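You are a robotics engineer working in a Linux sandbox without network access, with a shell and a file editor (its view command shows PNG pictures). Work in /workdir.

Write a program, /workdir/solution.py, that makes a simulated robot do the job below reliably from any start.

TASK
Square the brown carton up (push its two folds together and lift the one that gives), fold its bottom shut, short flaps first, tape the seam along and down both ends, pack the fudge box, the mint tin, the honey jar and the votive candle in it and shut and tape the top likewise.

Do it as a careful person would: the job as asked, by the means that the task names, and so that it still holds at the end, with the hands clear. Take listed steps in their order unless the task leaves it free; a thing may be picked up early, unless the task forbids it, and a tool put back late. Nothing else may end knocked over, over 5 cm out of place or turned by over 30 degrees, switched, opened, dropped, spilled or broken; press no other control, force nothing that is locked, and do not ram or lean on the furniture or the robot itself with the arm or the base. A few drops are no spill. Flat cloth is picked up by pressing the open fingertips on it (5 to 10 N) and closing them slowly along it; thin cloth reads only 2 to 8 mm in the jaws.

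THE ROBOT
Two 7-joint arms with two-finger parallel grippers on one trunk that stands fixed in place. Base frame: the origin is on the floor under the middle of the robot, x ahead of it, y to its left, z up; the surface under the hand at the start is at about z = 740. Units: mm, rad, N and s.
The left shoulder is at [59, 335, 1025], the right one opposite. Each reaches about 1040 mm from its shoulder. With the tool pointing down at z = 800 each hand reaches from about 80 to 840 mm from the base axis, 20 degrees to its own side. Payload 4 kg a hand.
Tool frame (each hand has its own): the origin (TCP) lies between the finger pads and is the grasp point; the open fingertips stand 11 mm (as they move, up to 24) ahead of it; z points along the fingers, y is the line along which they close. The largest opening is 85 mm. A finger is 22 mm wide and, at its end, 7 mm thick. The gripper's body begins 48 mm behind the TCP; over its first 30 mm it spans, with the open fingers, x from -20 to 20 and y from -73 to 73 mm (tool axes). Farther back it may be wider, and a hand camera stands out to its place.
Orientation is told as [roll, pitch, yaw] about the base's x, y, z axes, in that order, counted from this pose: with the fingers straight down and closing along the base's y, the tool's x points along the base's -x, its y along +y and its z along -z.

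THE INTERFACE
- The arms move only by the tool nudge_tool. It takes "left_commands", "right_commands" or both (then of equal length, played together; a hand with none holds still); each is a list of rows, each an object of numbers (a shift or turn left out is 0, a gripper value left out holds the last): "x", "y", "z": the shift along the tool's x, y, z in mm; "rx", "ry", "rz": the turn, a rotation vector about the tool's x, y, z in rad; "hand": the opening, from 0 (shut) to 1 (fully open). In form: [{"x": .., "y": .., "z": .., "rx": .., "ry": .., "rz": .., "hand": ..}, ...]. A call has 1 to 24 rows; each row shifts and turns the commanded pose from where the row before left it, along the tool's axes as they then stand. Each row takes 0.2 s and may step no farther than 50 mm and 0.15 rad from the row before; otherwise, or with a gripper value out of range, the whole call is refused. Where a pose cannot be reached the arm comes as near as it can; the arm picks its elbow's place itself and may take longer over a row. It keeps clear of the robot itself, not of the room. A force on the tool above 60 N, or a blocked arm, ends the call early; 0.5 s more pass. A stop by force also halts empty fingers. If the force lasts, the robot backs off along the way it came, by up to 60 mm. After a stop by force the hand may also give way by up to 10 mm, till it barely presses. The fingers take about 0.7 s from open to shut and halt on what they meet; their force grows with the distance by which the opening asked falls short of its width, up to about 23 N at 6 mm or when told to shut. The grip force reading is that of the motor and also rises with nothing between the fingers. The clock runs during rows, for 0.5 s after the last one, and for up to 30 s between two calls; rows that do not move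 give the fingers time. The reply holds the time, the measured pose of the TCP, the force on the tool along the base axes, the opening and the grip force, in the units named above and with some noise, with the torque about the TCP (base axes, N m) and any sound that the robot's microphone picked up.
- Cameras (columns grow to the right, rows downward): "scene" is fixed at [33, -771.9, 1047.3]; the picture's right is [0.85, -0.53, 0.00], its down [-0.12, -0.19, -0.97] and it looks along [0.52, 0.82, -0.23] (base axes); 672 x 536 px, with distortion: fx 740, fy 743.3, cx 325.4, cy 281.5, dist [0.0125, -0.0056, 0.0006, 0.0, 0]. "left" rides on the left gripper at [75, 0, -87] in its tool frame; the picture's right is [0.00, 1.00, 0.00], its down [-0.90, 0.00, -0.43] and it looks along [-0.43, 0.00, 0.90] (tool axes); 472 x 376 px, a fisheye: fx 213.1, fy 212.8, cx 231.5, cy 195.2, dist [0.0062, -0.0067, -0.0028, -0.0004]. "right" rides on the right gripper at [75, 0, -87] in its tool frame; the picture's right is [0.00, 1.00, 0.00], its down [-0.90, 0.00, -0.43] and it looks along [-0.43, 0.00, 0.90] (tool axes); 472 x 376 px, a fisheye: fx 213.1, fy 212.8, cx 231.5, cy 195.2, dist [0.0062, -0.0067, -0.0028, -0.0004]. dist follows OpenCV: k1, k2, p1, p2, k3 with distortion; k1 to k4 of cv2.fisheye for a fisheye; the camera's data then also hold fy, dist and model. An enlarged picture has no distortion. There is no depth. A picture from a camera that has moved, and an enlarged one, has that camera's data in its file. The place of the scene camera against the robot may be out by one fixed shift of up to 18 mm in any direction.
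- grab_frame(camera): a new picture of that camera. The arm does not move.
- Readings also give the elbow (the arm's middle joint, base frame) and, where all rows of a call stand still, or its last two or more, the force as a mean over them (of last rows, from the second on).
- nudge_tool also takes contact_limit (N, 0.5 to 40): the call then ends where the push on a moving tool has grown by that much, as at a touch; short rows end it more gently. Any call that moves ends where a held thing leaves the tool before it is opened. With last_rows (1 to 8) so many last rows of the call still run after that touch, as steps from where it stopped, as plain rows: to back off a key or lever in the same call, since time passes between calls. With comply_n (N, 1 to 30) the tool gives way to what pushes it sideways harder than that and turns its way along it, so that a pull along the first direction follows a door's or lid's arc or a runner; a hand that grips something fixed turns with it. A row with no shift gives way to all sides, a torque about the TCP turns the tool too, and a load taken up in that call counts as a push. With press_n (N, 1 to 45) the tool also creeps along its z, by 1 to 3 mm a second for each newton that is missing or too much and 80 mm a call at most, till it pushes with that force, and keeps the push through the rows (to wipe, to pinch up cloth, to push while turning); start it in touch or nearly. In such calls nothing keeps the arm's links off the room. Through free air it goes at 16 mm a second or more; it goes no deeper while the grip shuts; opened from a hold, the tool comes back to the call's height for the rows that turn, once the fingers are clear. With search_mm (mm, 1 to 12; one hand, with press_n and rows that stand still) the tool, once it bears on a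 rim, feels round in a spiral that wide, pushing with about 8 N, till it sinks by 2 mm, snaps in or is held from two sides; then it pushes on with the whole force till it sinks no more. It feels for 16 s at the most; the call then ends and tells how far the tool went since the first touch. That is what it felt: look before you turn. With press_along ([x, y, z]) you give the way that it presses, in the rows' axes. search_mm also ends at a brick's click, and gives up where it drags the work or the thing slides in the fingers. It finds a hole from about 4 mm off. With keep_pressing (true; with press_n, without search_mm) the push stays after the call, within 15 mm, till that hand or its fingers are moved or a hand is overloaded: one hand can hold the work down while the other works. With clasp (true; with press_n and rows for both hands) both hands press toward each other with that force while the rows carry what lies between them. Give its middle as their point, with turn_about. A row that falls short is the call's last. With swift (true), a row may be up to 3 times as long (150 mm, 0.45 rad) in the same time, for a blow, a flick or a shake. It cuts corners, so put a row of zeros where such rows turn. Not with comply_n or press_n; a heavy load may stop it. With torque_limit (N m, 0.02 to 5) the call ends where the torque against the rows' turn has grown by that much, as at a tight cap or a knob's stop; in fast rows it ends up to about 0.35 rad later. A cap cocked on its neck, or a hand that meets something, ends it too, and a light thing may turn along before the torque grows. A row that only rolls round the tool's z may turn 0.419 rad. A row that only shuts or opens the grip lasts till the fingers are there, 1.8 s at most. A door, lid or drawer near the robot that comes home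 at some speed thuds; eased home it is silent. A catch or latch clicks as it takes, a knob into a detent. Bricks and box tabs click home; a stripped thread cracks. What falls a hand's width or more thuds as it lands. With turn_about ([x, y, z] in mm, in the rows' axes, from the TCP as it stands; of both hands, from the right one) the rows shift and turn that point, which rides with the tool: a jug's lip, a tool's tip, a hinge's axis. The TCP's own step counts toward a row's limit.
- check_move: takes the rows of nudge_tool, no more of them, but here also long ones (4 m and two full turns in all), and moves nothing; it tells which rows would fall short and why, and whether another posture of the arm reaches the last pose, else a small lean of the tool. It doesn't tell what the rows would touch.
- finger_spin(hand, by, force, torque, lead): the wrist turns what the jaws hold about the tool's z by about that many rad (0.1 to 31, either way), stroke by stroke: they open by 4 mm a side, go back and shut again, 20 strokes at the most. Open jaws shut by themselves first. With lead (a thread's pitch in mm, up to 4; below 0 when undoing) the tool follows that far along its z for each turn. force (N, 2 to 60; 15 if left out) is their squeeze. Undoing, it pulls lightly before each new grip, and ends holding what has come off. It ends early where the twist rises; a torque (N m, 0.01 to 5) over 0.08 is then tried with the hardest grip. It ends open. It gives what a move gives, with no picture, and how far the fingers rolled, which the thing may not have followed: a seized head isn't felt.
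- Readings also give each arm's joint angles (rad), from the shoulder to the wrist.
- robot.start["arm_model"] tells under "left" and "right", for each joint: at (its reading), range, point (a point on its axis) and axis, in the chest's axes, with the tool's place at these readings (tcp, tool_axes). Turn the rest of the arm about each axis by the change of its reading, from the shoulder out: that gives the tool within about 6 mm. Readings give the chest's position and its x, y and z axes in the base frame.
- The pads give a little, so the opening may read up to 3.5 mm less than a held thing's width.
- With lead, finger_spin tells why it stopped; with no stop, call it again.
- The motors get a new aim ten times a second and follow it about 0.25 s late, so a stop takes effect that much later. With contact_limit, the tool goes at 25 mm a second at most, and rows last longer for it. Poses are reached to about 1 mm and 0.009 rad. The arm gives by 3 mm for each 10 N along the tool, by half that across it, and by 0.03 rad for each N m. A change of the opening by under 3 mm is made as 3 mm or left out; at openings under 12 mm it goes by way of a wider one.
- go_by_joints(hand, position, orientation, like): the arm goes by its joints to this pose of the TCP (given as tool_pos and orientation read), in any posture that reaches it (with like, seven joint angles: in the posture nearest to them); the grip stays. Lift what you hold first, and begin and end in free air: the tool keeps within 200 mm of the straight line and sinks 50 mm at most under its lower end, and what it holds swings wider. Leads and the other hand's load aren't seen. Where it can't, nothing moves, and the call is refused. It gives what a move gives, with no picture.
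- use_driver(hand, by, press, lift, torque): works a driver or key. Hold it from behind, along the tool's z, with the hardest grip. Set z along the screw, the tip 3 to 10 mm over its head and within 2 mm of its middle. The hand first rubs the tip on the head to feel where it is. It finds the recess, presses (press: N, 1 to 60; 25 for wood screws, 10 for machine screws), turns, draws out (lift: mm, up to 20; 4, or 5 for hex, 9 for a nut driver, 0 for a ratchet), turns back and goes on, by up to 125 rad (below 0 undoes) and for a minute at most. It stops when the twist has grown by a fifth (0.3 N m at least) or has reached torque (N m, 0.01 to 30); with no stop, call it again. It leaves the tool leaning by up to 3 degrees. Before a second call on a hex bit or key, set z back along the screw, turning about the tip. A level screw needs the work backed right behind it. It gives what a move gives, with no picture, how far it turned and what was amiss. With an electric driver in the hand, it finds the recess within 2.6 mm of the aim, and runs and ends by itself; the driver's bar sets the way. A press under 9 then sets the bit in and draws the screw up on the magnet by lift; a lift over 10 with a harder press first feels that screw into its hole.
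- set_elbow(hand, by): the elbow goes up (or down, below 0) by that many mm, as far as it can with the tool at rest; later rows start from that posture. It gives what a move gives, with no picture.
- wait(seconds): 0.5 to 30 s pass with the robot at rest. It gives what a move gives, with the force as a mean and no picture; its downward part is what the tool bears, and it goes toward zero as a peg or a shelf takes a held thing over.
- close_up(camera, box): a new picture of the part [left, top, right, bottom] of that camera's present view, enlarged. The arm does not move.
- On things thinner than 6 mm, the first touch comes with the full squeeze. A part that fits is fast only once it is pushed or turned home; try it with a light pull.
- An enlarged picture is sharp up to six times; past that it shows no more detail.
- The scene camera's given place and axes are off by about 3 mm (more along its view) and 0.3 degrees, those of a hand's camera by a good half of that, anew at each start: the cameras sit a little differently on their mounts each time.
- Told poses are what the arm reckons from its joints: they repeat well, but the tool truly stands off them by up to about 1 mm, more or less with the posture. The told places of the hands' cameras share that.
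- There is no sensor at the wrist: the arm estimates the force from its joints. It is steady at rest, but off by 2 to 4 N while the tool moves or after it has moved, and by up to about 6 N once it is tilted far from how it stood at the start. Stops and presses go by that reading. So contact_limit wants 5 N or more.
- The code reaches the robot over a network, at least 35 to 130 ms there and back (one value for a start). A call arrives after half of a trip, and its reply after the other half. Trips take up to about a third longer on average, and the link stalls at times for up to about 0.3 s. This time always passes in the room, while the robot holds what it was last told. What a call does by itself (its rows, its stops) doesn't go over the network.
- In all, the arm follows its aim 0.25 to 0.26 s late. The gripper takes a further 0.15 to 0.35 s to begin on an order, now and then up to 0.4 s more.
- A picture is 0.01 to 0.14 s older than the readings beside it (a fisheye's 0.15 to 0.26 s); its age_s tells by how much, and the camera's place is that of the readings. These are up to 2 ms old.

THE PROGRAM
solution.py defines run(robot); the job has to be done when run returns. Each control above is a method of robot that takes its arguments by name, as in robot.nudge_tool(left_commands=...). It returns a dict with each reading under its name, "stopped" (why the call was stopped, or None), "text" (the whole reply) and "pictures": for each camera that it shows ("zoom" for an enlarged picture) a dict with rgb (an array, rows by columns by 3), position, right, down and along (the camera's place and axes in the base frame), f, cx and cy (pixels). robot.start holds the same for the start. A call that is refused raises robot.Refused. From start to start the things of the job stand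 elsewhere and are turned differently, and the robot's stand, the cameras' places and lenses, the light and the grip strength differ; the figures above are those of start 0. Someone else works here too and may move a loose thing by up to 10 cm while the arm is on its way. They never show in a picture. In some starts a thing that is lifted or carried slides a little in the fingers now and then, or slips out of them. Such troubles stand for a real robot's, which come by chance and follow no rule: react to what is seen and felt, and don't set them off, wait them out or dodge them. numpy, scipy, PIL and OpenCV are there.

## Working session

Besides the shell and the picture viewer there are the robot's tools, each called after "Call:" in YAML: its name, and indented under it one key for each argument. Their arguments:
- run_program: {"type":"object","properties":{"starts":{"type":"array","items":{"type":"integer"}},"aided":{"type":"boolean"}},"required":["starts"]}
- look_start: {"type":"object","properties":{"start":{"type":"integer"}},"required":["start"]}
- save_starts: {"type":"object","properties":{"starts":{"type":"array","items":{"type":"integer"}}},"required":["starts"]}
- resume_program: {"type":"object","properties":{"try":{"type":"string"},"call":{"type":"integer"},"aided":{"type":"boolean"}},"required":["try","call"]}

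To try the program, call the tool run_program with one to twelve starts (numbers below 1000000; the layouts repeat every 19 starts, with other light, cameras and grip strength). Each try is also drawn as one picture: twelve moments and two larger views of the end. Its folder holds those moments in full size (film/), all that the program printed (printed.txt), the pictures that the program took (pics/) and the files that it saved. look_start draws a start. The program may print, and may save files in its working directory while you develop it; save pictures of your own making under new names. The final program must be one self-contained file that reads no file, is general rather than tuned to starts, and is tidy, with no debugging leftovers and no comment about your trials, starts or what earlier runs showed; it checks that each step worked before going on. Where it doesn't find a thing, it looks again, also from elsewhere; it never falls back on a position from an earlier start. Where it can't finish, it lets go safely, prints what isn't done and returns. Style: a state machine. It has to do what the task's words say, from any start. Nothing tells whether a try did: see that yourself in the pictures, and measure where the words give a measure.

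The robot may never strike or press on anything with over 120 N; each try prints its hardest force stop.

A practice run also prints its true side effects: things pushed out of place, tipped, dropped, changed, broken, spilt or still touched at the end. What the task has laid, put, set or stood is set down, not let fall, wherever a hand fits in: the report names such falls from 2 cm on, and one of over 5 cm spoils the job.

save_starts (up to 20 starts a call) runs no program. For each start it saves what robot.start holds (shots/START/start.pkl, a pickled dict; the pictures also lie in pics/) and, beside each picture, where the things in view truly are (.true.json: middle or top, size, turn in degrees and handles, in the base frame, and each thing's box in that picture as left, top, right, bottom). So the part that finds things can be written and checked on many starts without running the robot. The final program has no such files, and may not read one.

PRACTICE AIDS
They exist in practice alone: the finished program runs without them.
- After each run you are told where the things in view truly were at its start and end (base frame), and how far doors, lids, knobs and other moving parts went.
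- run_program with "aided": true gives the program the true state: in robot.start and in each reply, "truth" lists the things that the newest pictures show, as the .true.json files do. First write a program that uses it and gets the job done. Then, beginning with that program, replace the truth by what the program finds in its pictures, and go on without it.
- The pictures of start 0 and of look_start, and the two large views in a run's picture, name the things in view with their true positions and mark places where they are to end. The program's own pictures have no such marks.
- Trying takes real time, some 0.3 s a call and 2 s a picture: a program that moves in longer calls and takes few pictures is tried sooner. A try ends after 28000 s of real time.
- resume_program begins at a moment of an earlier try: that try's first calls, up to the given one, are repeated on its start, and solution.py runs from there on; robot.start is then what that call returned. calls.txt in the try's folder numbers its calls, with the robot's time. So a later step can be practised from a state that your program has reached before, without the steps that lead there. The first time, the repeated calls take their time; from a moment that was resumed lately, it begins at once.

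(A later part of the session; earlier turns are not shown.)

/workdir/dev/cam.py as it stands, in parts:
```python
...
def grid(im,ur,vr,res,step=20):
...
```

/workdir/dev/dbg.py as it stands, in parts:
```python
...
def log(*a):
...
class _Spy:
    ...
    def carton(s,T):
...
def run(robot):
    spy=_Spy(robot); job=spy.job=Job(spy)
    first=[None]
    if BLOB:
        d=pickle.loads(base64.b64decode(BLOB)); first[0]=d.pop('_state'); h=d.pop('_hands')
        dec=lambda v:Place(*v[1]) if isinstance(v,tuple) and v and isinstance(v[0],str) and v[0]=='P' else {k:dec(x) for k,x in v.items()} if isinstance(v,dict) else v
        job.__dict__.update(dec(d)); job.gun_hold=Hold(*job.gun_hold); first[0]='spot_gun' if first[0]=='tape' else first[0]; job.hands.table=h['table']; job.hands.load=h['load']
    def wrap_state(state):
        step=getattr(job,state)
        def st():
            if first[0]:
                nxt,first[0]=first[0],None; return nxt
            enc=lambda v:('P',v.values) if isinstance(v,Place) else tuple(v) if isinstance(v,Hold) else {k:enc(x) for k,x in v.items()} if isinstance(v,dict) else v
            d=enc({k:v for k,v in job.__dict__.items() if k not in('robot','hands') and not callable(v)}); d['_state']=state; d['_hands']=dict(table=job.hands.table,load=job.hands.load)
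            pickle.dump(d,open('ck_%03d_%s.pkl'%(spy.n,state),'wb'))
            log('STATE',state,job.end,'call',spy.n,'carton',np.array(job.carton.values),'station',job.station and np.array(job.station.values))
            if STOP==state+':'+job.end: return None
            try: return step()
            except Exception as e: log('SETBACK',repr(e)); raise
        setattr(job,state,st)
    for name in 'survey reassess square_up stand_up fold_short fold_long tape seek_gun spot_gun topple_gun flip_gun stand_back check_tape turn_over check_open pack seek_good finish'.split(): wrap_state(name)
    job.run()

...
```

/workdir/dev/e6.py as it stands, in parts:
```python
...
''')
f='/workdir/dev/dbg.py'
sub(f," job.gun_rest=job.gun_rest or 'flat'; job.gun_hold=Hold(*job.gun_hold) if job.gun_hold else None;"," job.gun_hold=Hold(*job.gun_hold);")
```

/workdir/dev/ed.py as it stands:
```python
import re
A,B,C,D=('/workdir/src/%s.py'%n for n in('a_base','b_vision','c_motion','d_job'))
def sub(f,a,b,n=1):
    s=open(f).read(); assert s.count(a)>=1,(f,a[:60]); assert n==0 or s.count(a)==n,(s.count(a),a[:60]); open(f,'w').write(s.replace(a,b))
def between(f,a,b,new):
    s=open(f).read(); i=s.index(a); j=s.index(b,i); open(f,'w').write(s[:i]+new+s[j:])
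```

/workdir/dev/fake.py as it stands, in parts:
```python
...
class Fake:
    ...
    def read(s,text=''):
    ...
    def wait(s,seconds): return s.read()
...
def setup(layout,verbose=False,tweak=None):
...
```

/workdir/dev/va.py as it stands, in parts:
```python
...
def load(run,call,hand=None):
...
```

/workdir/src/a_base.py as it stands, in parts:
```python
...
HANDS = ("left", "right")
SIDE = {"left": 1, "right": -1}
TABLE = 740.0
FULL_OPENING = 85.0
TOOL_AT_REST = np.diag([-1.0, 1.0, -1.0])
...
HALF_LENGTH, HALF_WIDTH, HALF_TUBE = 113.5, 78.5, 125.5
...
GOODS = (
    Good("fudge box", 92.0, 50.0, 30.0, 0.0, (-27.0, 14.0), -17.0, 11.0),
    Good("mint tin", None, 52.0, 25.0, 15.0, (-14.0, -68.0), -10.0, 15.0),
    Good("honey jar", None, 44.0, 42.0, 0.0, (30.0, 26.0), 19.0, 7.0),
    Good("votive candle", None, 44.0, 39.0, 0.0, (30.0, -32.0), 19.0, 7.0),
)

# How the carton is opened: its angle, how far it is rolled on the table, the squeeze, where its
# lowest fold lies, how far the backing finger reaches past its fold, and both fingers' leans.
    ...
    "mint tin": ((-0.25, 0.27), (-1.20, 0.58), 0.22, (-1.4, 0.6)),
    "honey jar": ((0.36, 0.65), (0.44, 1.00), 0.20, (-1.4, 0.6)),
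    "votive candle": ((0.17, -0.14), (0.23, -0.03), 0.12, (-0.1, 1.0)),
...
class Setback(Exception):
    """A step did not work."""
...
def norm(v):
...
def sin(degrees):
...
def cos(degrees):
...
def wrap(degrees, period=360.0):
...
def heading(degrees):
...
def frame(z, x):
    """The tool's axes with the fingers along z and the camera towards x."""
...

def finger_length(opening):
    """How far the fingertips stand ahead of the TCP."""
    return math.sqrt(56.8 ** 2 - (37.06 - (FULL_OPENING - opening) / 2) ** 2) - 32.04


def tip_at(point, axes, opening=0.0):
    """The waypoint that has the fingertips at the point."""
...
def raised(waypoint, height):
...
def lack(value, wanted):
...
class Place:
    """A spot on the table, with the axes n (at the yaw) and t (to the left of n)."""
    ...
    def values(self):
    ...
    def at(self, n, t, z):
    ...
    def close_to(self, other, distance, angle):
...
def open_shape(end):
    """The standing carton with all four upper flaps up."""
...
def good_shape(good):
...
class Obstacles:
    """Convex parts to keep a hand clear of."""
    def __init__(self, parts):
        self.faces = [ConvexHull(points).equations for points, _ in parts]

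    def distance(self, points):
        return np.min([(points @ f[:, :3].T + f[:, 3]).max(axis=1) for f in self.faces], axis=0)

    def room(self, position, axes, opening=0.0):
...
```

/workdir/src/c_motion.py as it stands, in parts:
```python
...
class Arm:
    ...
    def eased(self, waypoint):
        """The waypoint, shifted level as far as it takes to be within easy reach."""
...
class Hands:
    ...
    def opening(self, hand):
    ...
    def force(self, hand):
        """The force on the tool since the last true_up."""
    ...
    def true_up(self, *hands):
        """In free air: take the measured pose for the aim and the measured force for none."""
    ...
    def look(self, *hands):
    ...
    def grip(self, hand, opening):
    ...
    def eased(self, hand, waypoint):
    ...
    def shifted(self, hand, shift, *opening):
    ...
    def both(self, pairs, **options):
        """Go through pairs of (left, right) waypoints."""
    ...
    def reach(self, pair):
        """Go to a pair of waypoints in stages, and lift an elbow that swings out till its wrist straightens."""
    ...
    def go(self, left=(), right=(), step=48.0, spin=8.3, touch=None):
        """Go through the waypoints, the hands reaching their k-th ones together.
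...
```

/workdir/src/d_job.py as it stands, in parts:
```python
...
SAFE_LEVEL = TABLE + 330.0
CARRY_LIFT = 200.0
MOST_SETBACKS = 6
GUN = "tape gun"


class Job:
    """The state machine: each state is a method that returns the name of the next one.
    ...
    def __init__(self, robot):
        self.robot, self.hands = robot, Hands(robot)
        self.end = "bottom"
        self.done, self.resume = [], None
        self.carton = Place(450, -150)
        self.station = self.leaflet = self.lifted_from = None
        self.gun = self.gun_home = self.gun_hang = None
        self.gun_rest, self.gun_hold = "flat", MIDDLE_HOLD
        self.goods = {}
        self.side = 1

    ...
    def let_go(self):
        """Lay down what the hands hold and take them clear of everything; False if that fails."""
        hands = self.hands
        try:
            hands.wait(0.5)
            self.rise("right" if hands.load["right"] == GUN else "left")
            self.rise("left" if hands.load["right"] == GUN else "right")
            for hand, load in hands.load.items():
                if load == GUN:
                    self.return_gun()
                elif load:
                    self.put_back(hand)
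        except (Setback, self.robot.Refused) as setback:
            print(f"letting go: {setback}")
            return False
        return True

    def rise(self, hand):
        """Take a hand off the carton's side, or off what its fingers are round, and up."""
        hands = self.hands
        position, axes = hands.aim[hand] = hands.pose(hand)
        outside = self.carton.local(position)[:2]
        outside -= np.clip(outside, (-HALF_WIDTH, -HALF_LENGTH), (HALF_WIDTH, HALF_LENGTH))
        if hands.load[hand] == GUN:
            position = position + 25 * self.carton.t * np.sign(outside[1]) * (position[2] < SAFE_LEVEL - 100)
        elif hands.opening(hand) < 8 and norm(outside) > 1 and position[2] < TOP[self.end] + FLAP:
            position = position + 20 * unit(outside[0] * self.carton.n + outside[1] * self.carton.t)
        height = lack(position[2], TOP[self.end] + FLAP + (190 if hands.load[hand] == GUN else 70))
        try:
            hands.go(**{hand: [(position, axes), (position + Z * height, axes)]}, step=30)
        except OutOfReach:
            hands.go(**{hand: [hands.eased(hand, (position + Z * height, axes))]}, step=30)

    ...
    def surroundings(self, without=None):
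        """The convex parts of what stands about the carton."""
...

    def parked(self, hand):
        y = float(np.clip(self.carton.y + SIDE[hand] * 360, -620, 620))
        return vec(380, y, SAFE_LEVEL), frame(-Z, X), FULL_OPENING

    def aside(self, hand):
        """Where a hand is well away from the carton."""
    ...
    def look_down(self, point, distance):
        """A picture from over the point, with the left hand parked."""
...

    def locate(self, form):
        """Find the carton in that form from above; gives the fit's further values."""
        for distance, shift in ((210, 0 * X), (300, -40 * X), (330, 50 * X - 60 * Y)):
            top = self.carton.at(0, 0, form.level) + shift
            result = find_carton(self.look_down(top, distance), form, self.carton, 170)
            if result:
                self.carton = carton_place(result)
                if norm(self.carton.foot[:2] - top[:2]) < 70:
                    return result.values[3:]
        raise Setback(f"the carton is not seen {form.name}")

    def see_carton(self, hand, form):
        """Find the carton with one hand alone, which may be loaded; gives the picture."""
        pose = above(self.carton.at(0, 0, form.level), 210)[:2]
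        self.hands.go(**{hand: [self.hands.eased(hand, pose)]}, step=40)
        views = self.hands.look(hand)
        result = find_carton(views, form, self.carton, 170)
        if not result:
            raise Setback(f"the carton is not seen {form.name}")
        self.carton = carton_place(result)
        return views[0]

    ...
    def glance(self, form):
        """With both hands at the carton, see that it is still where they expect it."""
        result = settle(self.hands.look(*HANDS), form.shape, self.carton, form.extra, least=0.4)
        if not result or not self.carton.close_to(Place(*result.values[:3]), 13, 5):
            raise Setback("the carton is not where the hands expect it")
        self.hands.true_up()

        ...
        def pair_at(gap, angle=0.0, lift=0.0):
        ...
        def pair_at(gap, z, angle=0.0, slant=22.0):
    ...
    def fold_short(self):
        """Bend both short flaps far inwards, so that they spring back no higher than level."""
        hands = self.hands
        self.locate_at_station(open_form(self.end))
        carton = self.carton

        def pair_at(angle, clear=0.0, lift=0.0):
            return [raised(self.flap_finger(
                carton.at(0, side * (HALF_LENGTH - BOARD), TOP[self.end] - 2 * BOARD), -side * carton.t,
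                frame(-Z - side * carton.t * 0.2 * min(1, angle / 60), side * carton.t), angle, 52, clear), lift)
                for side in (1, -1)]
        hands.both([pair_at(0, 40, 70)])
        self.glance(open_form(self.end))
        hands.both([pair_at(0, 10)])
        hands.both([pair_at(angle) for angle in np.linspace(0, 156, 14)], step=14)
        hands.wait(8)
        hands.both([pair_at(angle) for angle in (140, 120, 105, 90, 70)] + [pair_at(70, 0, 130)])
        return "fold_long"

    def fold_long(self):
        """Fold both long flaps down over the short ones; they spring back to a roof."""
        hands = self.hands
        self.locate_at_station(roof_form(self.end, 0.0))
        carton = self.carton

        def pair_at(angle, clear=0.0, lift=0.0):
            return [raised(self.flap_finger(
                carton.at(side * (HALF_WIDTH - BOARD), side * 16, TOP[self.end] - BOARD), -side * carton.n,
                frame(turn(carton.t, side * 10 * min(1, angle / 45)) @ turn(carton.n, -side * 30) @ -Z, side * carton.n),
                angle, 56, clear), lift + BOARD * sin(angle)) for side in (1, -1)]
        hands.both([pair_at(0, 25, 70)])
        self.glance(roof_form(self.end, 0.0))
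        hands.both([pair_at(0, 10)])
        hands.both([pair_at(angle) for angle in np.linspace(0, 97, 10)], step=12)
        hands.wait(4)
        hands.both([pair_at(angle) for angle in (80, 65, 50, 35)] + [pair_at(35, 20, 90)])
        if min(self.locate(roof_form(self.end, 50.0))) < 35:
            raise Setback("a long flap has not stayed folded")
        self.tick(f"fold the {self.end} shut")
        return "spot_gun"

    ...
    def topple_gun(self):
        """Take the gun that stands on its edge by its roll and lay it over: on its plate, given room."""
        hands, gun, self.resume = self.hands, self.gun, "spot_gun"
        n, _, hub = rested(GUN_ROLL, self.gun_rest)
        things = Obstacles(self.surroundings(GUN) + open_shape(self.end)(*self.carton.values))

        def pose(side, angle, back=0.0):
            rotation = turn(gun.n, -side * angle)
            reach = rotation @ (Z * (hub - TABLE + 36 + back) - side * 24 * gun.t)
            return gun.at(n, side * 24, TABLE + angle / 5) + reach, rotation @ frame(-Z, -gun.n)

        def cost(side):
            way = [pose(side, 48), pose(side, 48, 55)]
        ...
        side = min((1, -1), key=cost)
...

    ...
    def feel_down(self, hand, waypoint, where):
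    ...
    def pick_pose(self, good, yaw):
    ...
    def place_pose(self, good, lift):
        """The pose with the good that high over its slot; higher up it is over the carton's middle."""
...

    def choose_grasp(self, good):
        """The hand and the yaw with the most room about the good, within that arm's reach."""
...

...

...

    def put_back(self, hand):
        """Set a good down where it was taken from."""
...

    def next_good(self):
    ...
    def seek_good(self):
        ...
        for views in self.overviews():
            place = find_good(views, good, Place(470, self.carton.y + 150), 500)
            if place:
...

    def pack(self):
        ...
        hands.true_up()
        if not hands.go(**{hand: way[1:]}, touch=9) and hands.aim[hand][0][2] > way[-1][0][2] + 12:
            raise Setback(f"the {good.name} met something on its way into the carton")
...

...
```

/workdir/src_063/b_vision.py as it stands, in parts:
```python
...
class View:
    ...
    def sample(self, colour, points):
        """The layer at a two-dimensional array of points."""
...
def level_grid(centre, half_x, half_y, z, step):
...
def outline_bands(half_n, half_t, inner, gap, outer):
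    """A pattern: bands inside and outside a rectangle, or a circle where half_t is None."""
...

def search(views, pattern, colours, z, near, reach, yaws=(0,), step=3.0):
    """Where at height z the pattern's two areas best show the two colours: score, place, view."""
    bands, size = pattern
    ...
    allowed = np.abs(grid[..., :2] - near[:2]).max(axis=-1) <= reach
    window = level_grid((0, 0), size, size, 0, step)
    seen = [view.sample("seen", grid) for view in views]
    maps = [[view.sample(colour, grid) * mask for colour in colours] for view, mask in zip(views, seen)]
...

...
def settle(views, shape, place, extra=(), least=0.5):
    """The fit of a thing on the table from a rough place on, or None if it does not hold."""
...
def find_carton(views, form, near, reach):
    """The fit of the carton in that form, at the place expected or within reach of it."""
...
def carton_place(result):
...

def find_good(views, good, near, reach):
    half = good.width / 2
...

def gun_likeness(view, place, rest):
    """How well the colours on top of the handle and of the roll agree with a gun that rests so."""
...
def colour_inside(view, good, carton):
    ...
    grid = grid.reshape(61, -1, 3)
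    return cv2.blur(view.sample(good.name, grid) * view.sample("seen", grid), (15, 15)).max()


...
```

```bash
cd /workdir/dev; python3 vv.py 64 56 245r 252l 252r 269r; cat va.py; cat vv.py
```

```text
# offline helpers: load saved views
import sys,pickle,glob
exec(open('/workdir/src/a_base.py').read()+open('/workdir/src/b_vision.py').read())
from PIL import Image
np.set_printoptions(precision=2,suppress=True,linewidth=200)
def load(run,call,hand=None):
    f=glob.glob('/workdir/runs/%03d_*/v_%03d_%s.pkl'%(run,call,hand or '*'))[0]
    return loadf(f)
def loadf(f):
    pic,tab,p,R,o,both,T=pickle.load(open(f,'rb')); v=View(pic,tab,p,R,o); v.both,v.T,v.pose,v.opening=both,T,(p,R),o
    return v
def draw(view,parts=(),scale=2,pts=()):
    im=(view.picture['rgb']*(0.5+0.5*view.layers['seen'][...,None])).astype(np.uint8); im=cv2.resize(im,None,fx=scale,fy=scale,interpolation=cv2.INTER_CUBIC)
    for ps in parts:
        for (P,_),(a,b,s,n) in zip(ps,silhouette(view,ps)):
            for u,v in view.project(P[a]*(1-s)+P[b]*s): cv2.circle(im,(int((u+.5)*scale),int((v+.5)*scale)),0,(255,0,255),1)
    for P in pts:
        for u,v in view.project(P): cv2.circle(im,(int((u+.5)*scale),int((v+.5)*scale)),0,(0,255,255),1)
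    return im
def save(ims,cols,name='/workdir/pics/m.png'):
    ims=list(ims); ims+=[ims[0]*0]*(-len(ims)%cols)
    Image.fromarray(np.vstack([np.hstack(ims[i:i+cols]) for i in range(0,len(ims),cols)])).save(name)
import sys,pickle,glob,cv2,numpy as np
# vv.py run start call[l|r] ... [crop=N] -> pics/m.png
r,k=sys.argv[1:3]; d=glob.glob('/workdir/runs/%03d_start%s'%(int(r),k))[0]
ims=[]; crop=None
for a in sys.argv[3:]:
    if a.startswith('crop='): crop=int(a[5:])
for a in sys.argv[3:]:
    if a.startswith('crop='): continue
    h={'l':'left','r':'right'}.get(a[-1],'*'); n=int(a.rstrip('lr'))
    fs=sorted(glob.glob(d+'/v_*_%s.pkl'%h),key=lambda f:abs(int(f.split('v_')[-1][:3])-n))
    p=pickle.load(open(fs[0],'rb')); im=p[0]['rgb']
    if crop: im=im[195-crop-20:195+crop-20,232-crop:232+crop]; im=cv2.resize(im,(420,420),interpolation=cv2.INTER_CUBIC)
    else: im=im[:,30:-30]
    im=im.copy(); cv2.putText(im,fs[0].split('/')[-1][2:-4],(5,15),0,0.5,(255,255,0),1); ims.append(im)
while len(ims)%3 and len(ims)>3: ims.append(0*ims[0])
cv2.imwrite('/workdir/pics/m.png',np.vstack([np.hstack(ims[i:i+3]) for i in range(0,len(ims),3)])[...,::-1])
```

View /workdir/pics/m.png

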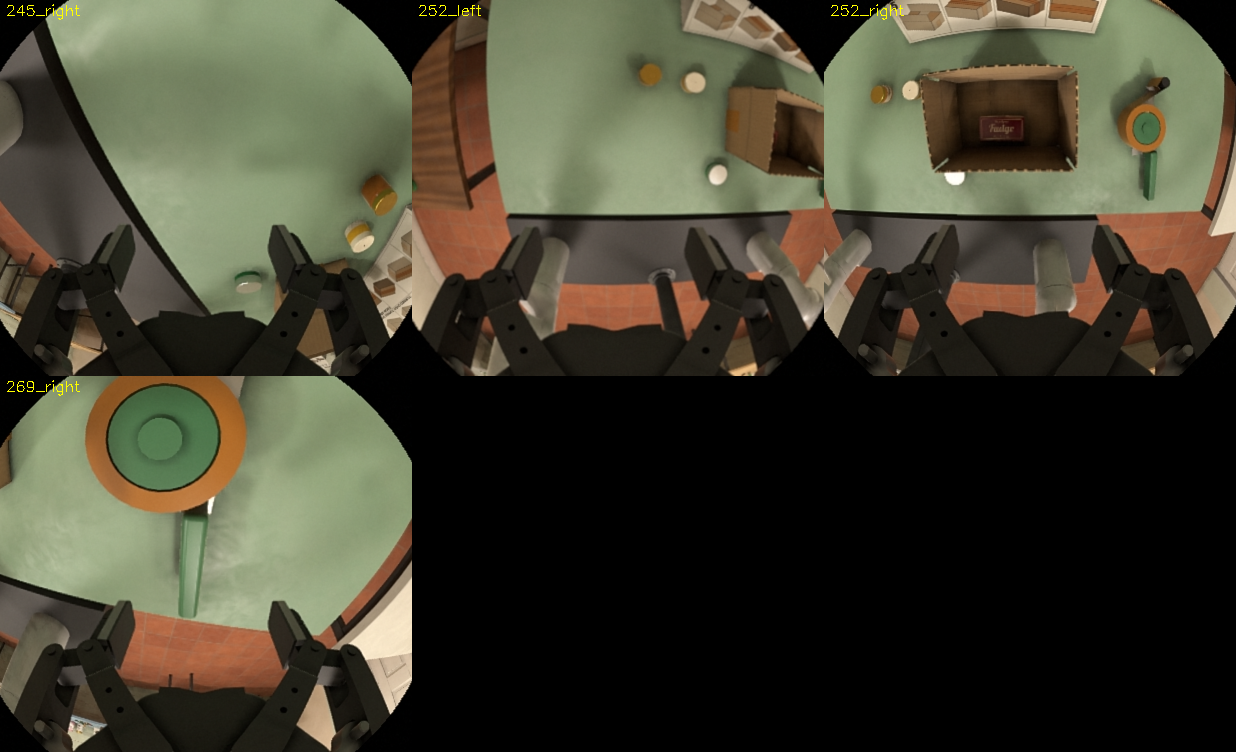

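```bash
cd /workdir/dev; cat sl.py; python3 sl.py | cut -c1-260 | tail -40
```

```text
import sys,re,glob
for f in sorted(glob.glob('/workdir/runs/0[3-9]*_start*/log.txt')):
    L=open(f).read().split('\n'); last=''
    for i,l in enumerate(L):
        if l.startswith(' #') and ' pic ' not in l: last=l
        m=re.match(r"SETBACK Setback\('the (.*) slipped",l)
        if m and (len(sys.argv)>1)==(m[1]=='tape gun'):
            nxt=[x.strip() for x in L[i:i+120] if re.match(r'\s+(LAID|MOVED) .*'+m[1].split()[-1],x)]
            print(f.split('/')[3],m[1],' '.join(last.split()[:3]),'|',nxt[0][:110] if nxt else '')
059_start49 mint tin #189 t401 pick:1568 | LAID mint tin None [551.  78. 752.] yaw -104.0 tilt 0
064_start50 fudge box #161 t325 pick:1637 | 
064_start56 mint tin #236 t437 see_carton:1010 | 
064_start65 fudge box #161 t309 see_carton:1010 | 
064_start66 mint tin #200 t355 see_carton:1010 | 
```

```bash
cd /workdir; grep -n "STATE fold_short top" runs/064_start59/log.txt; awk '/STATE fold_short top/{p=1} p' runs/064_start59/log.txt | grep -v "fit " | sed -E 's/ q\[[^]]*\] E\[[^]]*\]//g' | cut -c1-210 | head -44; python3 - <<'EOF'
import re,glob
for f in sorted(glob.glob('/workdir/runs/064_*/log.txt')):
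    L=open(f).read().split('\n'); out=[]
    for i,l in enumerate(L):
        if l.startswith('STATE fold_long top'):
            for x in L[i:i+8]:
                if ' pic ' in x: out.append(x.split('t90')[-1]); break
    print(f.split('/')[3],out[:1])
EOF
```

```text
329:STATE fold_short top call 279 carton [ 438.2 -282.4    0.4] station [ 420. -280.    0.]
STATE fold_short top call 279 carton [ 438.2 -282.4    0.4] station [ 420. -280.    0.]
 #280 t518 look_down:979  L F[0 -1 0] e[1 1 0] g85 R F[-1 1 -0] e[-0 1 -0] g85 
 #281 t521 untwist:966  L F[1 -0 -0] e[1 1 -0] g85 
   UNTWIST left [1.899, -0.105, 2.609, 1.592, 0.054, 1.463, 0.707]
 #282 t529 untwist:968  L F[0 -0 0] e[1 0 0] g85 
 #283 t532 look_down:982  L F[-1 -0 -0] e[0 1 0] g85 R F[0 1 0] e[-0 1 -0] g85 
 #285 pic right 
 #286 t537 fold_short:1268  L F[1 0 1] e[-0 -1 -0] g0 R F[-1 -0 -1] e[1 -0 0] g0 
 #288 pic left 
 #289 pic right 
 #290 t539 fold_short:1270  L F[0 1 0] e[-0 0 -0] g0 R F[1 1 -0] e[0 0 0] g0 
 #291 t543 fold_short:1271  L F[-1 -4 -2] e[-2 -2 -1] g0 R F[-0 15 26] e[1 7 10] g0 
 #293 t554 fold_short:1273  L F[0 1 -2] e[-0 1 -1] g0 R F[0 1 -0] e[-1 -0 0] g0 
STATE fold_long top call 293 carton [ 438.4 -282.4    0.5] station [ 420. -280.    0.]
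 #294 t556 look_down:979  L F[1 0 -0] e[-1 1 0] g85 R F[0 -0 1] e[-1 -1 -0] g85 
 #296 pic right 
 #297 t563 fold_long:1287  L F[-2 0 -2] e[0 1 -1] g0 R F[1 2 -0] e[-0 1 0] g0 
 #299 pic left 
 #300 pic right 
 #301 t565 fold_long:1289  L F[0 0 1] e[0 0 0] g0 R F[-1 -1 1] e[1 1 -1] g0 
 #302 t567 fold_long:1290  L F[3 2 2] e[72 10 54] g0 R F[-5 -2 2] e[-53 2 44] g0  
    TXT stopped in row 8 (right hand): the force on the tool passed its limit at 63 N (the readings are from after the stop); the commanded pose is now the measured one
SETBACK Setback('stopped in row 8 (right hand): the force on the tool passed its limit at 63 N (the readings are from after the stop); the commanded pose is now the measured one')
 #304 t570 rise:938  L F[0 -0 1] e[-4 -2 -2] g0 
 #305 t571 rise:938  R F[-1 -0 -1] e[0 -1 -0] g0 
STATE fold_long top call 305 carton [ 436.8 -290.     1.3] station [ 420. -280.    0.]
 #306 t576 look_down:979  L F[1 -1 1] e[-1 -1 -0] g85 R F[-2 -1 0] e[1 -0 -1] g85 
 #308 pic right 
 #309 t580 carry:1187  L F[0 1 -1] e[-4 -0 -1] g0 R F[1 1 1] e[-0 0 0] g0 
 #311 pic left 
 #312 pic right 
 #313 t583 squeeze:1172  L F[-3 6 1] e[0 3 0] g0 R F[2 -4 -2] e[1 -3 -0] g0 
 #314 t586 carry:1190  L F[-0 6 -1] e[1 3 -2] g0 R F[1 -4 -2] e[1 -3 -1] g0 
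 #315 t587 carry:1191  L F[-0 -1 0] e[-0 0 0] g0 R F[1 1 -1] e[-1 -0 -0] g0 
 #316 t588 carry:1193  L F[-1 -1 -0] e[1 1 0] g0 R F[1 1 -2] e[-0 0 1] g0 
 #317 t590 look_down:979  L F[-1 -0 2] e[4 0 2] g85 R F[-1 -2 -2] e[-0 0 0] g85 
 #319 pic right 
 #320 t597 fold_long:1287  L F[1 0 -0] e[-3 -1 -3] g0 R F[1 2 1] e[0 -1 0] g0 
 #322 pic left 
 #323 pic right 
 #324 t599 fold_long:1289  L F[-0 -0 -1] e[-0 1 0] g0 R F[-1 -0 -1] e[0 1 -1] g0 
 #325 t601 fold_long:1290  L F[4 2 0] e[72 9 55] g0 R F[-5 -4 1] e[-54 3 46] g0  
    TXT stopped in row 8 (right hand): the force on the tool passed its limit at 63 N (the readings are from after the stop); the commanded pose is now the measured one
SETBACK Setback('stopped in row 8 (right hand): the force on the tool passed its limit at 63 N (the readings are from after the stop); the commanded pose is now the measured one')
064_start50 [' #323 pic right ']
064_start51 [' #327 pic right ']
064_start52 [' #265 pic right ']
064_start53 [' #276 pic right ']
064_start54 []
064_start55 []
064_start56 []
064_start58 [' #304 pic right ']
064_start59 [' #296 pic right ']
064_start62 [' #262 pic right ']
064_start65 []
064_start66 [' #298 pic right ']
```

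```bash
cd /workdir/dev; cat > e4.py <<'EOF'
from ed import *
# rise
sub(A,'''def finger_length(opening):''','''def plumb(axes):
    """The axes, swung by the shortest way till the fingers point down."""
    return Rotation.align_vectors([-Z], [axes[:, 2]])[0].as_matrix() @ axes


def finger_length(opening):''')
sub(D,'''hands.go(**{hand: [hands.eased(hand, (position + Z * height, axes))]}, step=30)''','''hands.go(**{hand: [hands.eased(hand, (position + Z * height, plumb(axes)))]}, step=30)''')
sub(D,'''            self.rise("right" if hands.load["right"] == GUN else "left")
            self.rise("left" if hands.load["right"] == GUN else "right")
''','''            first, second = HANDS[::-1] if hands.load["right"] == GUN else HANDS
            with suppress(Setback):
                self.rise(first)
            self.rise(second)
            self.rise(first)
''')
# slots
sub(A,'(30.0, -32.0)','(30.0, -26.0)')
sub(D,'way[-1][0][2] + 12','way[-1][0][2] + 18')
sub(D,'''        hands.wait(8)
        hands.both([pair_at(angle) for angle in (140, 120, 105, 90, 70)] + [pair_at(70, 0, 130)])
''','''        hands.wait(8)
        push = max(norm(hands.force(hand)) for hand in HANDS)
        hands.both([pair_at(angle) for angle in (140, 120, 105, 90, 70)] + [pair_at(70, 0, 130)])
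        if push > 18:
            raise Setback("a short flap has met something")
''')
sub(D,'''        hands.both([pair_at(angle) for angle in np.linspace(0, 97, 10)], step=12)
''','''        if not hands.both([pair_at(angle) for angle in np.linspace(0, 97, 10)], step=12, touch=30):
            self.resume = "fold_short"
            raise Setback("a long flap has met a short one")
''')
# tube look
between(D,'    def locate(self, form):','    def see_carton','''    def locate(self, form):
        """Find the carton in that form from above; gives the fit's further values."""
        for distance, shift in ((210, 0 * X), (300, -40 * X), (330, 50 * X - 60 * Y)):
            before = self.carton
            top = before.at(0, 0, form.level) + shift + (form.half_sizes[0] - HALF_WIDTH) * X
            result = find_carton(self.look_down(top, distance), form, before, 170)
            if result:
                self.carton = carton_place(result)
                if norm(self.carton.foot - before.foot) < 60:
                    return result.values[3:]
        raise Setback(f"the carton is not seen {form.name}")

''')
sub(D,'close_to(Place(*result.values[:3]), 13, 5)','close_to(Place(*result.values[:3]), 16, 5)')
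# fallen goods
sub(A,'''    "honey jar": ((0.36''','''    "bare tin": ((0.11, -0.22), (0.20, -0.05), 0.14, (-0.5, 1.0)),
    "honey jar": ((0.36''')
sub(A,'''# How the carton is opened''','''UNDERSIDES = {"mint tin": "bare tin"}

# How the carton is opened''')
sub(A,''')

UNDERSIDES''',''')
UNDERSIDES''')
sub(B,'''def search(views, pattern, colours, z, near, reach, yaws=(0,), step=3.0):
    """Where at height z the pattern's two areas best show the two colours: score, place, view."""''','''def search(views, pattern, colours, z, near, reach, yaws=(0,), step=3.0, known=None):
    """Where at height z, off the known things, the pattern's two areas best show the two colours.

    Gives the score, the place and the view.
    """''')
sub(B,'''    window = level_grid((0, 0), size, size, 0, step)
''','''    if known:
        allowed[allowed] = known.distance(grid[allowed]) > 12
    window = level_grid((0, 0), size, size, 0, step)
''')
between(B,'def find_good(','def gun_likeness','''def colours_of(good):
    return {good.name, UNDERSIDES.get(good.name, good.name)}


def find_good(views, good, near, reach, known=None):
    """The good's place. Once the other things are known, it is also looked for upside down."""
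    half = good.width / 2
    sizes, yaws = ((good.length / 2, half), range(-90, 90, 10)) if good.length else ((half, None), (0,))
    finds = [search(views, outline_bands(*sizes, 60, 5, 12), (colour, "table"), TABLE + good.height,
                    near.foot, reach, yaws, known=known) for colour in (colours_of(good) if known else [good.name])]
    score, place, view = max(finds, key=lambda find: find[0])
    result = score > 0.25 and settle([view], good_shape(good), place, least=0.4)
    return Place(*result.values) if result else None


''')
sub(B,'''    return cv2.blur(view.sample(good.name, grid) * view.sample("seen", grid), (15, 15)).max()
''','''    return max(cv2.blur(view.sample(colour, grid) * view.sample("seen", grid), (15, 15)).max()
               for colour in colours_of(good))
''')
sub(A,'''    def distance(self, points):
        return np.min([(points @ f[:, :3].T + f[:, 3]).max(axis=1) for f in self.faces], axis=0)
''','''    def distance(self, points):
        return np.min([(points @ f[:, :3].T + f[:, 3]).max(axis=1) for f in self.faces], axis=0)
''')
sub(A,'''        self.faces = [ConvexHull(points).equations for points, _ in parts]''','''        self.faces = [np.unique(ConvexHull(points).equations.round(4), axis=0) for points, _ in parts]''')
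sub(D,'''    def parked(self, hand):''','''    def all_but(self, thing):
        """The obstacles about a thing: the standing carton and all else."""
        return Obstacles(self.surroundings(thing) + open_shape(self.end)(*self.carton.values))

    def parked(self, hand):''')
sub(D,'Obstacles(self.surroundings(GUN) + open_shape(self.end)(*self.carton.values))','self.all_but(GUN)',2)
between(D,'    def choose_grasp(self, good):','    def put_back','''    def room_to_pick(self, good, things, yaw):
        pose = self.pick_pose(good, yaw)
        return min(things.room(*raised(pose, z), good.width + 22) for z in (0, 40, 80, 120))

    def choose_grasp(self, good):
        """The hand and the yaw with the most room about the good, within that arm's reach."""
        things, place = self.all_but(good), self.goods[good.name]
        inside = [self.place_pose(good, lift) for lift in (50, CARRY_LIFT)]

        def cost(grasp):
            arm, pose = self.hands.arms[grasp[0]], self.pick_pose(good, grasp[1])
            strain = arm.strain([pose, raised(pose, CARRY_LIFT), *inside])
            roll = abs(arm.roll(*pose) - arm.middle_roll)
            return (lack(self.room_to_pick(good, things, grasp[1]), 15) + 2 * strain
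                    + roll / 25 + lack(150, roll) / 3 - SIDE[grasp[0]])
        return min(product(HANDS, (place.yaw, place.yaw + 180) if good.length else range(0, 360, 15)), key=cost)

    def make_way(self, hand):
        """Lift both hands over the open carton, and take the other one aside."""
        hands, other = self.hands, HANDS[hand == "left"]
        hands.both([[hands.shifted(h, Z * lack(hands.aim[h][0][2], TABLE + CARRY_LIFT + 20)) for h in HANDS]])
        hands.go(**{other: [self.aside(other)]})

    def approach(self, good):
        """Bring a hand over the good till it is seen where it is expected; gives the hand and its yaw."""
        hands = self.hands
        for _ in range(4):
            hand, yaw = self.choose_grasp(good)
            pose = (*self.pick_pose(good, yaw), FULL_OPENING)
            room = self.room_to_pick(good, self.all_but(good), yaw)
            self.make_way(hand)
            hands.go(**{hand: [raised(pose, CARRY_LIFT), raised(pose, 100 if room > LEAST_ROOM else CARRY_LIFT)]})
            before = self.goods.pop(good.name)
            place = find_good(hands.look(hand), good, before, 170, self.all_but(good))
            if not place:
                raise Setback(f"the {good.name} is not where it was")
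            self.goods[good.name] = place
            if place.close_to(before, 15, 15 if good.length else 90):
                return hand, yaw + wrap(place.yaw - yaw, 180) if good.length else yaw
        raise Setback(f"the {good.name} is not seen twice in one place")

    def pick(self, good):
        """Take the good from the table; gives the hand that holds it."""
        hands, (hand, yaw) = self.hands, self.approach(good)
        self.misses += 1
        if self.misses > 2 or self.room_to_pick(good, self.all_but(good), yaw) < LEAST_ROOM:
            self.resume = "drag_good"
            raise Setback(f"the {good.name} cannot be grasped where it lies")
        place = self.goods[good.name]
        pose = self.lifted_from = self.pick_pose(good, yaw)
        for lift in (45, 0):
            self.feel_down(hand, (*raised(pose, lift), good.width + 22), "at the " + good.name)
            result = settle(hands.look(hand), good_shape(good), place, least=0.4)
            if not result or not place.close_to(Place(*result.values), 10, 8 if good.length else 90):
                raise Setback(f"the {good.name} has been moved")
        hands.grip(hand, 0)
        if abs(hands.opening(hand) - good.width) > 5:
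            hands.grip(hand, good.width + 22)
            raise Setback(f"the fingers did not shut on the {good.name}")
        hands.load[hand], self.misses = good.name, 0
        hands.go(**{hand: [raised(pose, 40), raised(pose, CARRY_LIFT)]}, step=35)
        return hand

    def drag_good(self):
        """With a fingertip on its top, draw the next good to where there is room to grasp it."""
        hands, good, self.resume, self.misses = self.hands, self.next_good(), "pack", 0
        things, top = self.all_but(good), self.goods[good.name].at(0, 0, TABLE + good.height)

        def pose(yaw, distance, lift):
            away = heading(yaw)
            return tip_at(top + away * distance + Z * lift, frame(-Z * cos(28) - away * sin(28), away))

        def cost(drag):
            arm, yaw = hands.arms[drag[0]], drag[1]
            way = [pose(yaw, distance, lift) for distance, lift in ((0, 200), (0, 100), (0, 5), (DRAG, 5))]
            goal = top + heading(yaw) * DRAG - Z * good.height / 2
            return (5 * lack(min(things.room(*waypoint) for waypoint in way), 10) + 2 * arm.strain(way)
                    + lack(things.distance(goal[None])[0], 100) + 2 * lack(goal[0], NEAR_EDGE + 80)
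                    + lack(150, abs(arm.roll(*way[2][:2]) - arm.middle_roll)))
        hand, yaw = min(product(HANDS, range(0, 360, 15)), key=cost)
        self.make_way(hand)
        hands.go(**{hand: [hands.eased(hand, pose(yaw, 0, 200)), pose(yaw, 0, 75)]})
        hands.true_up()
        if hands.go(**{hand: [pose(yaw, 0, -6)]}, touch=6):
            raise Setback(f"the finger has not met the {good.name}")
        lift = hands.aim[hand][0][2] - pose(yaw, 0, 0)[0][2] - 2.5
        hands.go(**{hand: [pose(yaw, 0, lift), pose(yaw, DRAG, lift)]}, step=8)
        hands.go(**{hand: [pose(yaw, DRAG, 100)]})
        self.goods[good.name] = Place(*(top + heading(yaw) * DRAG)[:2], self.goods[good.name].yaw)
        return "pack"

''')
sub(D,'place = find_good(views, good, Place(470, self.carton.y + 150), 500)','place = find_good(views, good, Place(470, self.carton.y + 150), 500, self.all_but(good))')
sub(D,'''CARRY_LIFT = 200.0
MOST_SETBACKS = 6''','''CARRY_LIFT = 200.0
LEAST_ROOM = 3.0
DRAG = 80.0
MOST_SETBACKS = 8''')
sub(D,'''        self.goods = {}
''','''        self.goods, self.misses = {}, 0
''')
sub(A,'TABLE = 740.0\n','TABLE, NEAR_EDGE = 740.0, 205.0\n')
sub('/workdir/dev/dbg.py','pack seek_good finish','pack seek_good drag_good finish')
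s=open('/workdir/dev/dbg.py').read()+'''
_rp=Job.pick
def _pick(self,good):
    h,y=self.choose_grasp(good); log('   ROOM',good.name,h,'%.0f %.1f'%(y,self.room_to_pick(good,self.all_but(good),y)),np.array(self.goods[good.name].values)); return _rp(self,good)
Job.pick=_pick
'''
open('/workdir/dev/dbg.py','w').write(s)
EOF
python3 e4.py; cat > t.py <<'EOF'
from fake import *
for lay in range(19):
    rb,job=setup(lay); job.carton=job.station; job.end='top'; out=[]
    for g in GOODS:
        h,y=job.choose_grasp(g); out.append('%s %.0f'%(h[0],job.room_to_pick(g,job.all_but(g),y))); del job.goods[g.name]
    print(lay,out)
EOF
OMP_NUM_THREADS=1 python3 t.py
```

```text
0 ['l 23', 'l 20', 'l 40', 'l 46']
1 ['l 29', 'l 40', 'l 36', 'l 46']
2 ['l 44', 'r 40', 'r 24', 'r 46']
3 ['l 27', 'l 37', 'l 49', 'l 46']
4 ['l 25', 'l 40', 'r 49', 'l 46']
5 ['l 15', 'r 40', 'l 20', 'r 46']
6 ['r 44', 'l 34', 'l 49', 'l 46']
7 ['l 44', 'l 25', 'l 29', 'l 46']
8 ['l 44', 'l 40', 'l 49', 'r 46']
9 ['l 44', 'l 40', 'l 37', 'l 46']
10 ['l 33', 'l 40', 'l 49', 'l 46']
11 ['l 35', 'r 40', 'l 49', 'r 44']
12 ['l 44', 'r 37', 'l 20', 'r 46']
13 ['l 44', 'r 40', 'l 49', 'r 38']
14 ['l 30', 'l 25', 'l 49', 'l 46']
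15 ['l 44', 'l 18', 'l 49', 'l 46']
16 ['l 44', 'l 40', 'l 49', 'r 45']
17 ['r 44', 'l 22', 'l 49', 'l 46']
18 ['l 44', 'r 40', 'l 34', 'r 46']
```

```bash
cd /workdir; sed -i 's/^LEAST_ROOM = 3.0/LEAST_ROOM = 6.0/' src/d_job.py; python3 dev/b.py from=64:65:173 stop=fold_short:top
```

```text
resume ['064_start65', 'ck_173_seek_good.pkl'] 173
```

Call:
resume_program:
  try: "064_start65"
  call: 173
  aided: true

```text
start 65: the program ran to its end; ended at 529 s after 119 calls; force stops 0; side effects: none; picture: runs/065_start65/film.png
truly, at the start (base frame, mm): brown carton middle [385.0, -75.0, 742.0], turned -90.0 degrees; fudge box middle [570.0, 153.0, 755.0], turned -160.0 degrees; brown carton inside top [340.0, -75.0, 818.0], turned -90.0 degrees; mint tin middle [381.0, 174.0, 752.0], turned -168.0 degrees; honey jar middle [494.0, 275.0, 761.0], turned 158.0 degrees; votive candle middle [243.0, 197.0, 759.0], turned -108.0 degrees; brown carton back top flap middle [474.0, -225.0, 751.0], turned to 0.0 degrees (shut 90.0, open 0.0); brown carton back wall middle [385.0, -225.0, 751.0], turned to 178.0 degrees (shut 90.0, open 0.0); leaflet middle [729.0, -150.0, 873.0], turned -90.0 degrees; brown carton front top flap middle [474.0, -75.0, 742.0], turned to 0.0 degrees (shut 90.0, open 0.0); brown carton left top flap middle [470.0, -40.0, 748.0], turned to 0.0 degrees (shut 90.0, open 0.0); brown carton back bottom flap middle [296.0, -225.0, 751.0], turned to 0.0 degrees (shut 90.0, open 0.0); brown carton left wall middle [385.0, -40.0, 748.0], turned to 2.0 degrees (shut 90.0, open 0.0); brown carton front bottom flap middle [296.0, -75.0, 742.0], turned to 0.0 degrees (shut 90.0, open 0.0); green tape gun middle [389.0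, -491.0, 769.0], turned 10.0 degrees; brown carton left bottom flap middle [300.0, -40.0, 748.0], turned to 0.0 degrees (shut 90.0, open 0.0)
truly, at the end (base frame, mm): brown carton middle [513.0, -200.0, 792.0], turned -88.0 degrees; fudge box middle [400.0, -197.0, 761.0], turned 95.0 degrees; brown carton inside top [436.0, -203.0, 748.0], turned -88.0 degrees; mint tin middle [424.0, -278.0, 760.0], turned -30.0 degrees; honey jar middle [475.0, -184.0, 767.0], turned 84.0 degrees; votive candle middle [476.0, -230.0, 766.0], turned -98.0 degrees; brown carton back top flap middle [361.0, -212.0, 881.0], turned to 1.3 degrees (shut 90.0, open 0.0); brown carton left top flap middle [432.0, -95.0, 877.0], turned to 0.1 degrees (shut 90.0, open 0.0); brown carton right top flap middle [441.0, -318.0, 877.0], turned to -0.0 degrees (shut 90.0, open 0.0); brown carton front top flap middle [513.0, -200.0, 881.0], turned to 0.4 degrees (shut 90.0, open 0.0); brown carton back wall middle [360.0, -213.0, 792.0], turned to 92.6 degrees (shut 90.0, open 0.0); brown carton left wall middle [432.0, -95.0, 792.0], turned to 87.4 degrees (shut 90.0, open 0.0); brown carton right wall middle [440.0, -318.0, 792.0], turned to 87.4 degrees (shut 90.0, open 0.0); brown carton back bottom flap middle [398.0, -211.0, 742.0], turned to 90.2 degrees (shut 90.0, open 0.0); brown carton left bottom flap middle [435.0, -133.0, 746.0], turned to 89.9 degrees (shut 90.0, open 0.0); brown carton right bottom flap middle [437.0, -280.0, 746.0], turned to 89.9 degrees (shut 90.0, open 0.0)
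truly, parts that move: brown carton back top flap turns from 90 (shut) to 0 (open) degrees: 0 at the start, 0 to 2.2 on the way, 1.3 at the end; brown carton back wall turns from 90 (shut) to 0 (open) degrees: 178 at the start, 45 to 178 on the way, 92.6 at the end; brown carton front top flap turns from 90 (shut) to 0 (open) degrees: 0 at the start, 0 to 1.3 on the way, 0.4 at the end; brown carton left top flap turns from 90 (shut) to 0 (open) degrees: 0 at the start, 0 to 0.1 on the way, 0.1 at the end; brown carton back bottom flap turns from 90 (shut) to 0 (open) degrees: 0 at the start, 0 to 90.4 on the way, 90.2 at the end; brown carton left wall turns from 90 (shut) to 0 (open) degrees: 2 at the start, 2 to 135 on the way, 87.4 at the end; brown carton front bottom flap turns from 90 (shut) to 0 (open) degrees: 0 at the start, 0 to 90.4 on the way, 90.2 at the end; brown carton left bottom flap turns from 90 (shut) to 0 (open) degrees: 0 at the start, 0 to 153.4 on the way, 89.9 at the end
pack (top): the fudge box cannot be grasped where it lies
Not done: fold the top shut, tape the top
```

```bash
cd /workdir; grep -v "fit " runs/065_start65/log.txt | sed -E 's/ q\[[^]]*\] E\[[^]]*\]//g; s/ C\(.*//' | cut -c1-170 | head -48; grep -E "LAID|HELD|inside" runs/065_start65/log.txt | cut -c1-150; python3 dev/b.py from=64:56:248 stop=fold_short:top
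```

```text
STATE seek_good top call 173 carton [ 440.5 -200.1   -0.4] station [ 440. -200.    0.]
 #174 t325 overviews:1041  L F[1 -0 0] e[0 0 -1] g85 R F[0 0 -0] e[0 -1 -2] g85  y2 t90 bt=1
 #176 pic left
 #177 pic right
STATE pack top call 177 carton [ 440.5 -200.1   -0.4] station [ 440. -200.    0.]
   ROOM fudge box left -1 -49.0 [406.3 -64.   -1.1]
 #178 t329 make_way:1670  L F[1 -0 0] e[0 0 -1] g85 R F[0 0 -0] e[-1 -0 -1] g85
 #179 t331 make_way:1671  R F[-0 1 -0] e[-0 -0 -1] g85
 #180 t334 approach:1681  L F[1 1 -0] e[-0 0 0] g85
 #182 pic left
SETBACK Setback('the fudge box cannot be grasped where it lies')
 #184 t337 rise:982  L F[0 0 1] e[0 0 -0] g85
 #185 t338 rise:982  R F[-1 1 -1] e[-0 0 0] g85
 #186 t339 rise:982  L F[0 0 1] e[-0 0 -0] g85
STATE drag_good top call 186 carton [ 440.5 -200.1   -0.4] station [ 440. -200.    0.]
 #187 t340 make_way:1670  L F[0 0 1] e[0 0 -0] g85 R F[-0 1 -1] e[-0 0 0] g85
 #188 t340 make_way:1671  R F[-1 1 -1] e[-0 -0 -0] g85
 #189 t343 drag_good:1731  L F[0 2 0] e[-0 0 0] g0  y2 t90 bt=1
 #190 t347 drag_good:1733  L F[0 -0 0] e[0 0 11] g0
    TXT stopped in row 2 (left hand): the force on the tool changed by as much as was asked; the commanded pose now lies on the row's line, as far along as the tool got
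    MOVED fudge box [406. -61. 755.] [446.   5. 755.] yaw 178.0 tilt 0
 #191 t350 drag_good:1736  L F[-1 -4 4] e[0 -3 2] g0  y2 t90 bt=1
 #192 t351 drag_good:1737  L F[1 1 1] e[1 1 0] g0  y2 t90 bt=1
STATE pack top call 192 carton [ 440.5 -200.1   -0.4] station [ 440. -200.    0.]
   ROOM fudge box left -1 23.1 [444.7   8.1  -1.2]
 #193 t352 make_way:1670  L F[-1 -0 -2] e[-0 1 0] g0 R F[0 0 0] e[0 0 0] g85  y2 t90 bt=1
 #194 t353 make_way:1671  R F[0 0 0] e[-0 -0 -0] g85  y2 t90 bt=1
 #195 t357 approach:1681  L F[-0 -0 0] e[1 1 1] g85  y2 t90 bt=1
 #197 pic left  y2 t90 bt=1
 #198 t361 feel_down:1446  L F[0 0 1] e[-1 -1 0] g72  y2 t90 bt=1
 #200 pic left  y2 t90 bt=1
 #201 t364 feel_down:1446  L F[0 0 2] e[-0 -0 0] g72  y2 t90 bt=1
 #203 pic left  y2 t90 bt=1
 #204 t367 pick:1705  L F[1 0 0] e[0 -0 1] g50  y2 t90 bt=1
    HELD fudge box [-1.8 -0.2 15. ] tilt 0
 #206 t370 pick:1710  L F[0 -0 -2] e[0 1 -0] g50  y2 t90 bt=1
 #207 t372 see_carton:1060  L F[0 0 -3] e[0 0 0] g50
 #209 pic left
 #210 t376 pack:1777  L F[-0 -0 -1] e[0 -1 1] g50
 #211 t385 pack:1779  L F[-1 1 3] e[0 -0 2] g50
    LAID fudge box None [ 404. -196.  761.] yaw 91.0 tilt 3
 #212 t386 pack:1783  L F[1 -1 2] e[-0 -0 -0] g58
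 #214 t390 pack:1784  L F[-0 1 1] e[-1 0 -1] g58
 #215 t392 see_carton:1060  L F[0 0 1] e[-1 1 -0] g58
 #217 pic left
   inside 0.97
STATE pack top call 217 carton [ 436.2 -208.1    2.1] station [ 440. -200.    0.]
   ROOM mint tin left 315 39.9 [382.1 173.1  -1.6]
    HELD fudge box [-1.8 -0.2 15. ] tilt 0
    LAID fudge box None [ 404. -196.  761.] yaw 91.0 tilt 3
   inside 0.97
    HELD mint tin [ 2.9 -0.6 12. ] tilt 0
    HELD mint tin [ 4.2  0.9 14.3] tilt 1
    HELD mint tin [ 4.4  0.9 17.4] tilt 10
    LAID mint tin None [ 423. -278.  760.] yaw -30.0 tilt 0
   inside 0.75
    HELD honey jar [-1.6 -0.8 15.5] tilt 0
    LAID honey jar None [ 472. -184.  768.] yaw 84.0 tilt 10
   inside 1.00
    HELD votive candle [ 1.7 -0.4 13.3] tilt 0
    LAID votive candle None [ 474. -230.  769.] yaw -107.0 tilt 13
   inside 0.70
resume ['064_start56', 'ck_248_seek_good.pkl'] 248
```

Call:
resume_program:
  try: "064_start56"
  call: 248
  aided: true

```text
start 56: the program ran to its end; ended at 596 s after 79 calls; force stops 0; side effects: none; picture: runs/066_start56/film.png
truly, at the start (base frame, mm): brown carton middle [426.0, -175.0, 742.0], turned -100.0 degrees; fudge box middle [563.0, 183.0, 755.0], turned -95.0 degrees; brown carton inside top [382.0, -167.0, 818.0], turned -100.0 degrees; mint tin middle [288.0, 199.0, 752.0], turned -7.0 degrees; honey jar middle [516.0, 86.0, 761.0], turned 23.0 degrees; votive candle middle [509.0, -9.0, 759.0], turned 11.0 degrees; brown carton back top flap middle [488.0, -338.0, 751.0], turned to 0.0 degrees (shut 90.0, open 0.0); leaflet middle [729.0, -200.0, 873.0], turned -90.0 degrees; brown carton front top flap middle [513.0, -190.0, 742.0], turned to 0.0 degrees (shut 90.0, open 0.0); brown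 carton back wall middle [400.0, -323.0, 751.0], turned to 178.0 degrees (shut 90.0, open 0.0); brown carton left top flap middle [515.0, -155.0, 748.0], turned to 0.0 degrees (shut 90.0, open 0.0); brown carton left wall middle [432.0, -140.0, 748.0], turned to 2.0 degrees (shut 90.0, open 0.0); brown carton back bottom flap middle [313.0, -308.0, 751.0], turned to 0.0 degrees (shut 90.0, open 0.0); green tape gun middle [389.0, -541.0, 769.0], turned 10.0 degrees; brown carton front bottom flap middle [338.0, -160.0, 742.0], turned to 0.0 degrees (shut 90.0, open 0.0); brown carton left bottom flap middle [348.0, -126.0, 748.0], turned to 0.0 degrees (shut 90.0, open 0.0)
truly, at the end (base frame, mm): brown carton middle [518.0, -219.0, 792.0], turned -91.0 degrees; fudge box middle [405.0, -210.0, 761.0], turned -91.0 degrees; brown carton inside top [441.0, -218.0, 748.0], turned -91.0 degrees; mint tin middle [421.0, -292.0, 760.0], turned -122.0 degrees; honey jar middle [485.0, -199.0, 767.0], turned -9.0 degrees; votive candle middle [475.0, -246.0, 766.0], turned 52.0 degrees; brown carton back top flap middle [365.0, -224.0, 881.0], turned to 1.3 degrees (shut 90.0, open 0.0); brown carton left top flap middle [442.0, -110.0, 877.0], turned to 0.1 degrees (shut 90.0, open 0.0); brown carton right top flap middle [440.0, -333.0, 877.0], turned to 0.1 degrees (shut 90.0, open 0.0); brown carton front top flap middle [517.0, -219.0, 881.0], turned to 0.3 degrees (shut 90.0, open 0.0); brown carton back wall middle [364.0, -224.0, 792.0], turned to 92.5 degrees (shut 90.0, open 0.0); brown carton left wall middle [442.0, -109.0, 792.0], turned to 87.5 degrees (shut 90.0, open 0.0); brown carton right wall middle [439.0, -333.0, 792.0], turned to 87.5 degrees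 (shut 90.0, open 0.0); brown carton back bottom flap middle [402.0, -224.0, 742.0], turned to 90.2 degrees (shut 90.0, open 0.0); brown carton right bottom flap middle [438.0, -295.0, 746.0], turned to 89.9 degrees (shut 90.0, open 0.0); brown carton left bottom flap middle [443.0, -148.0, 746.0], turned to 89.9 degrees (shut 90.0, open 0.0)
truly, parts that move: brown carton back top flap turns from 90 (shut) to 0 (open) degrees: 0 at the start, 0 to 2.2 on the way, 1.3 at the end; brown carton front top flap turns from 90 (shut) to 0 (open) degrees: 0 at the start, 0 to 1.5 on the way, 0.3 at the end; brown carton back wall turns from 90 (shut) to 0 (open) degrees: 178 at the start, 45 to 178 on the way, 92.5 at the end; brown carton left top flap turns from 90 (shut) to 0 (open) degrees: 0 at the start, 0 to 0.1 on the way, 0.1 at the end; brown carton left wall turns from 90 (shut) to 0 (open) degrees: 2 at the start, 2 to 135 on the way, 87.5 at the end; brown carton back bottom flap turns from 90 (shut) to 0 (open) degrees: 0 at the start, 0 to 90.4 on the way, 90.2 at the end; brown carton front bottom flap turns from 90 (shut) to 0 (open) degrees: 0 at the start, 0 to 90.3 on the way, 90.2 at the end; brown carton left bottom flap turns from 90 (shut) to 0 (open) degrees: 0 at the start, 0 to 150.2 on the way, 89.9 at the end
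Not done: fold the top shut, tape the top
```

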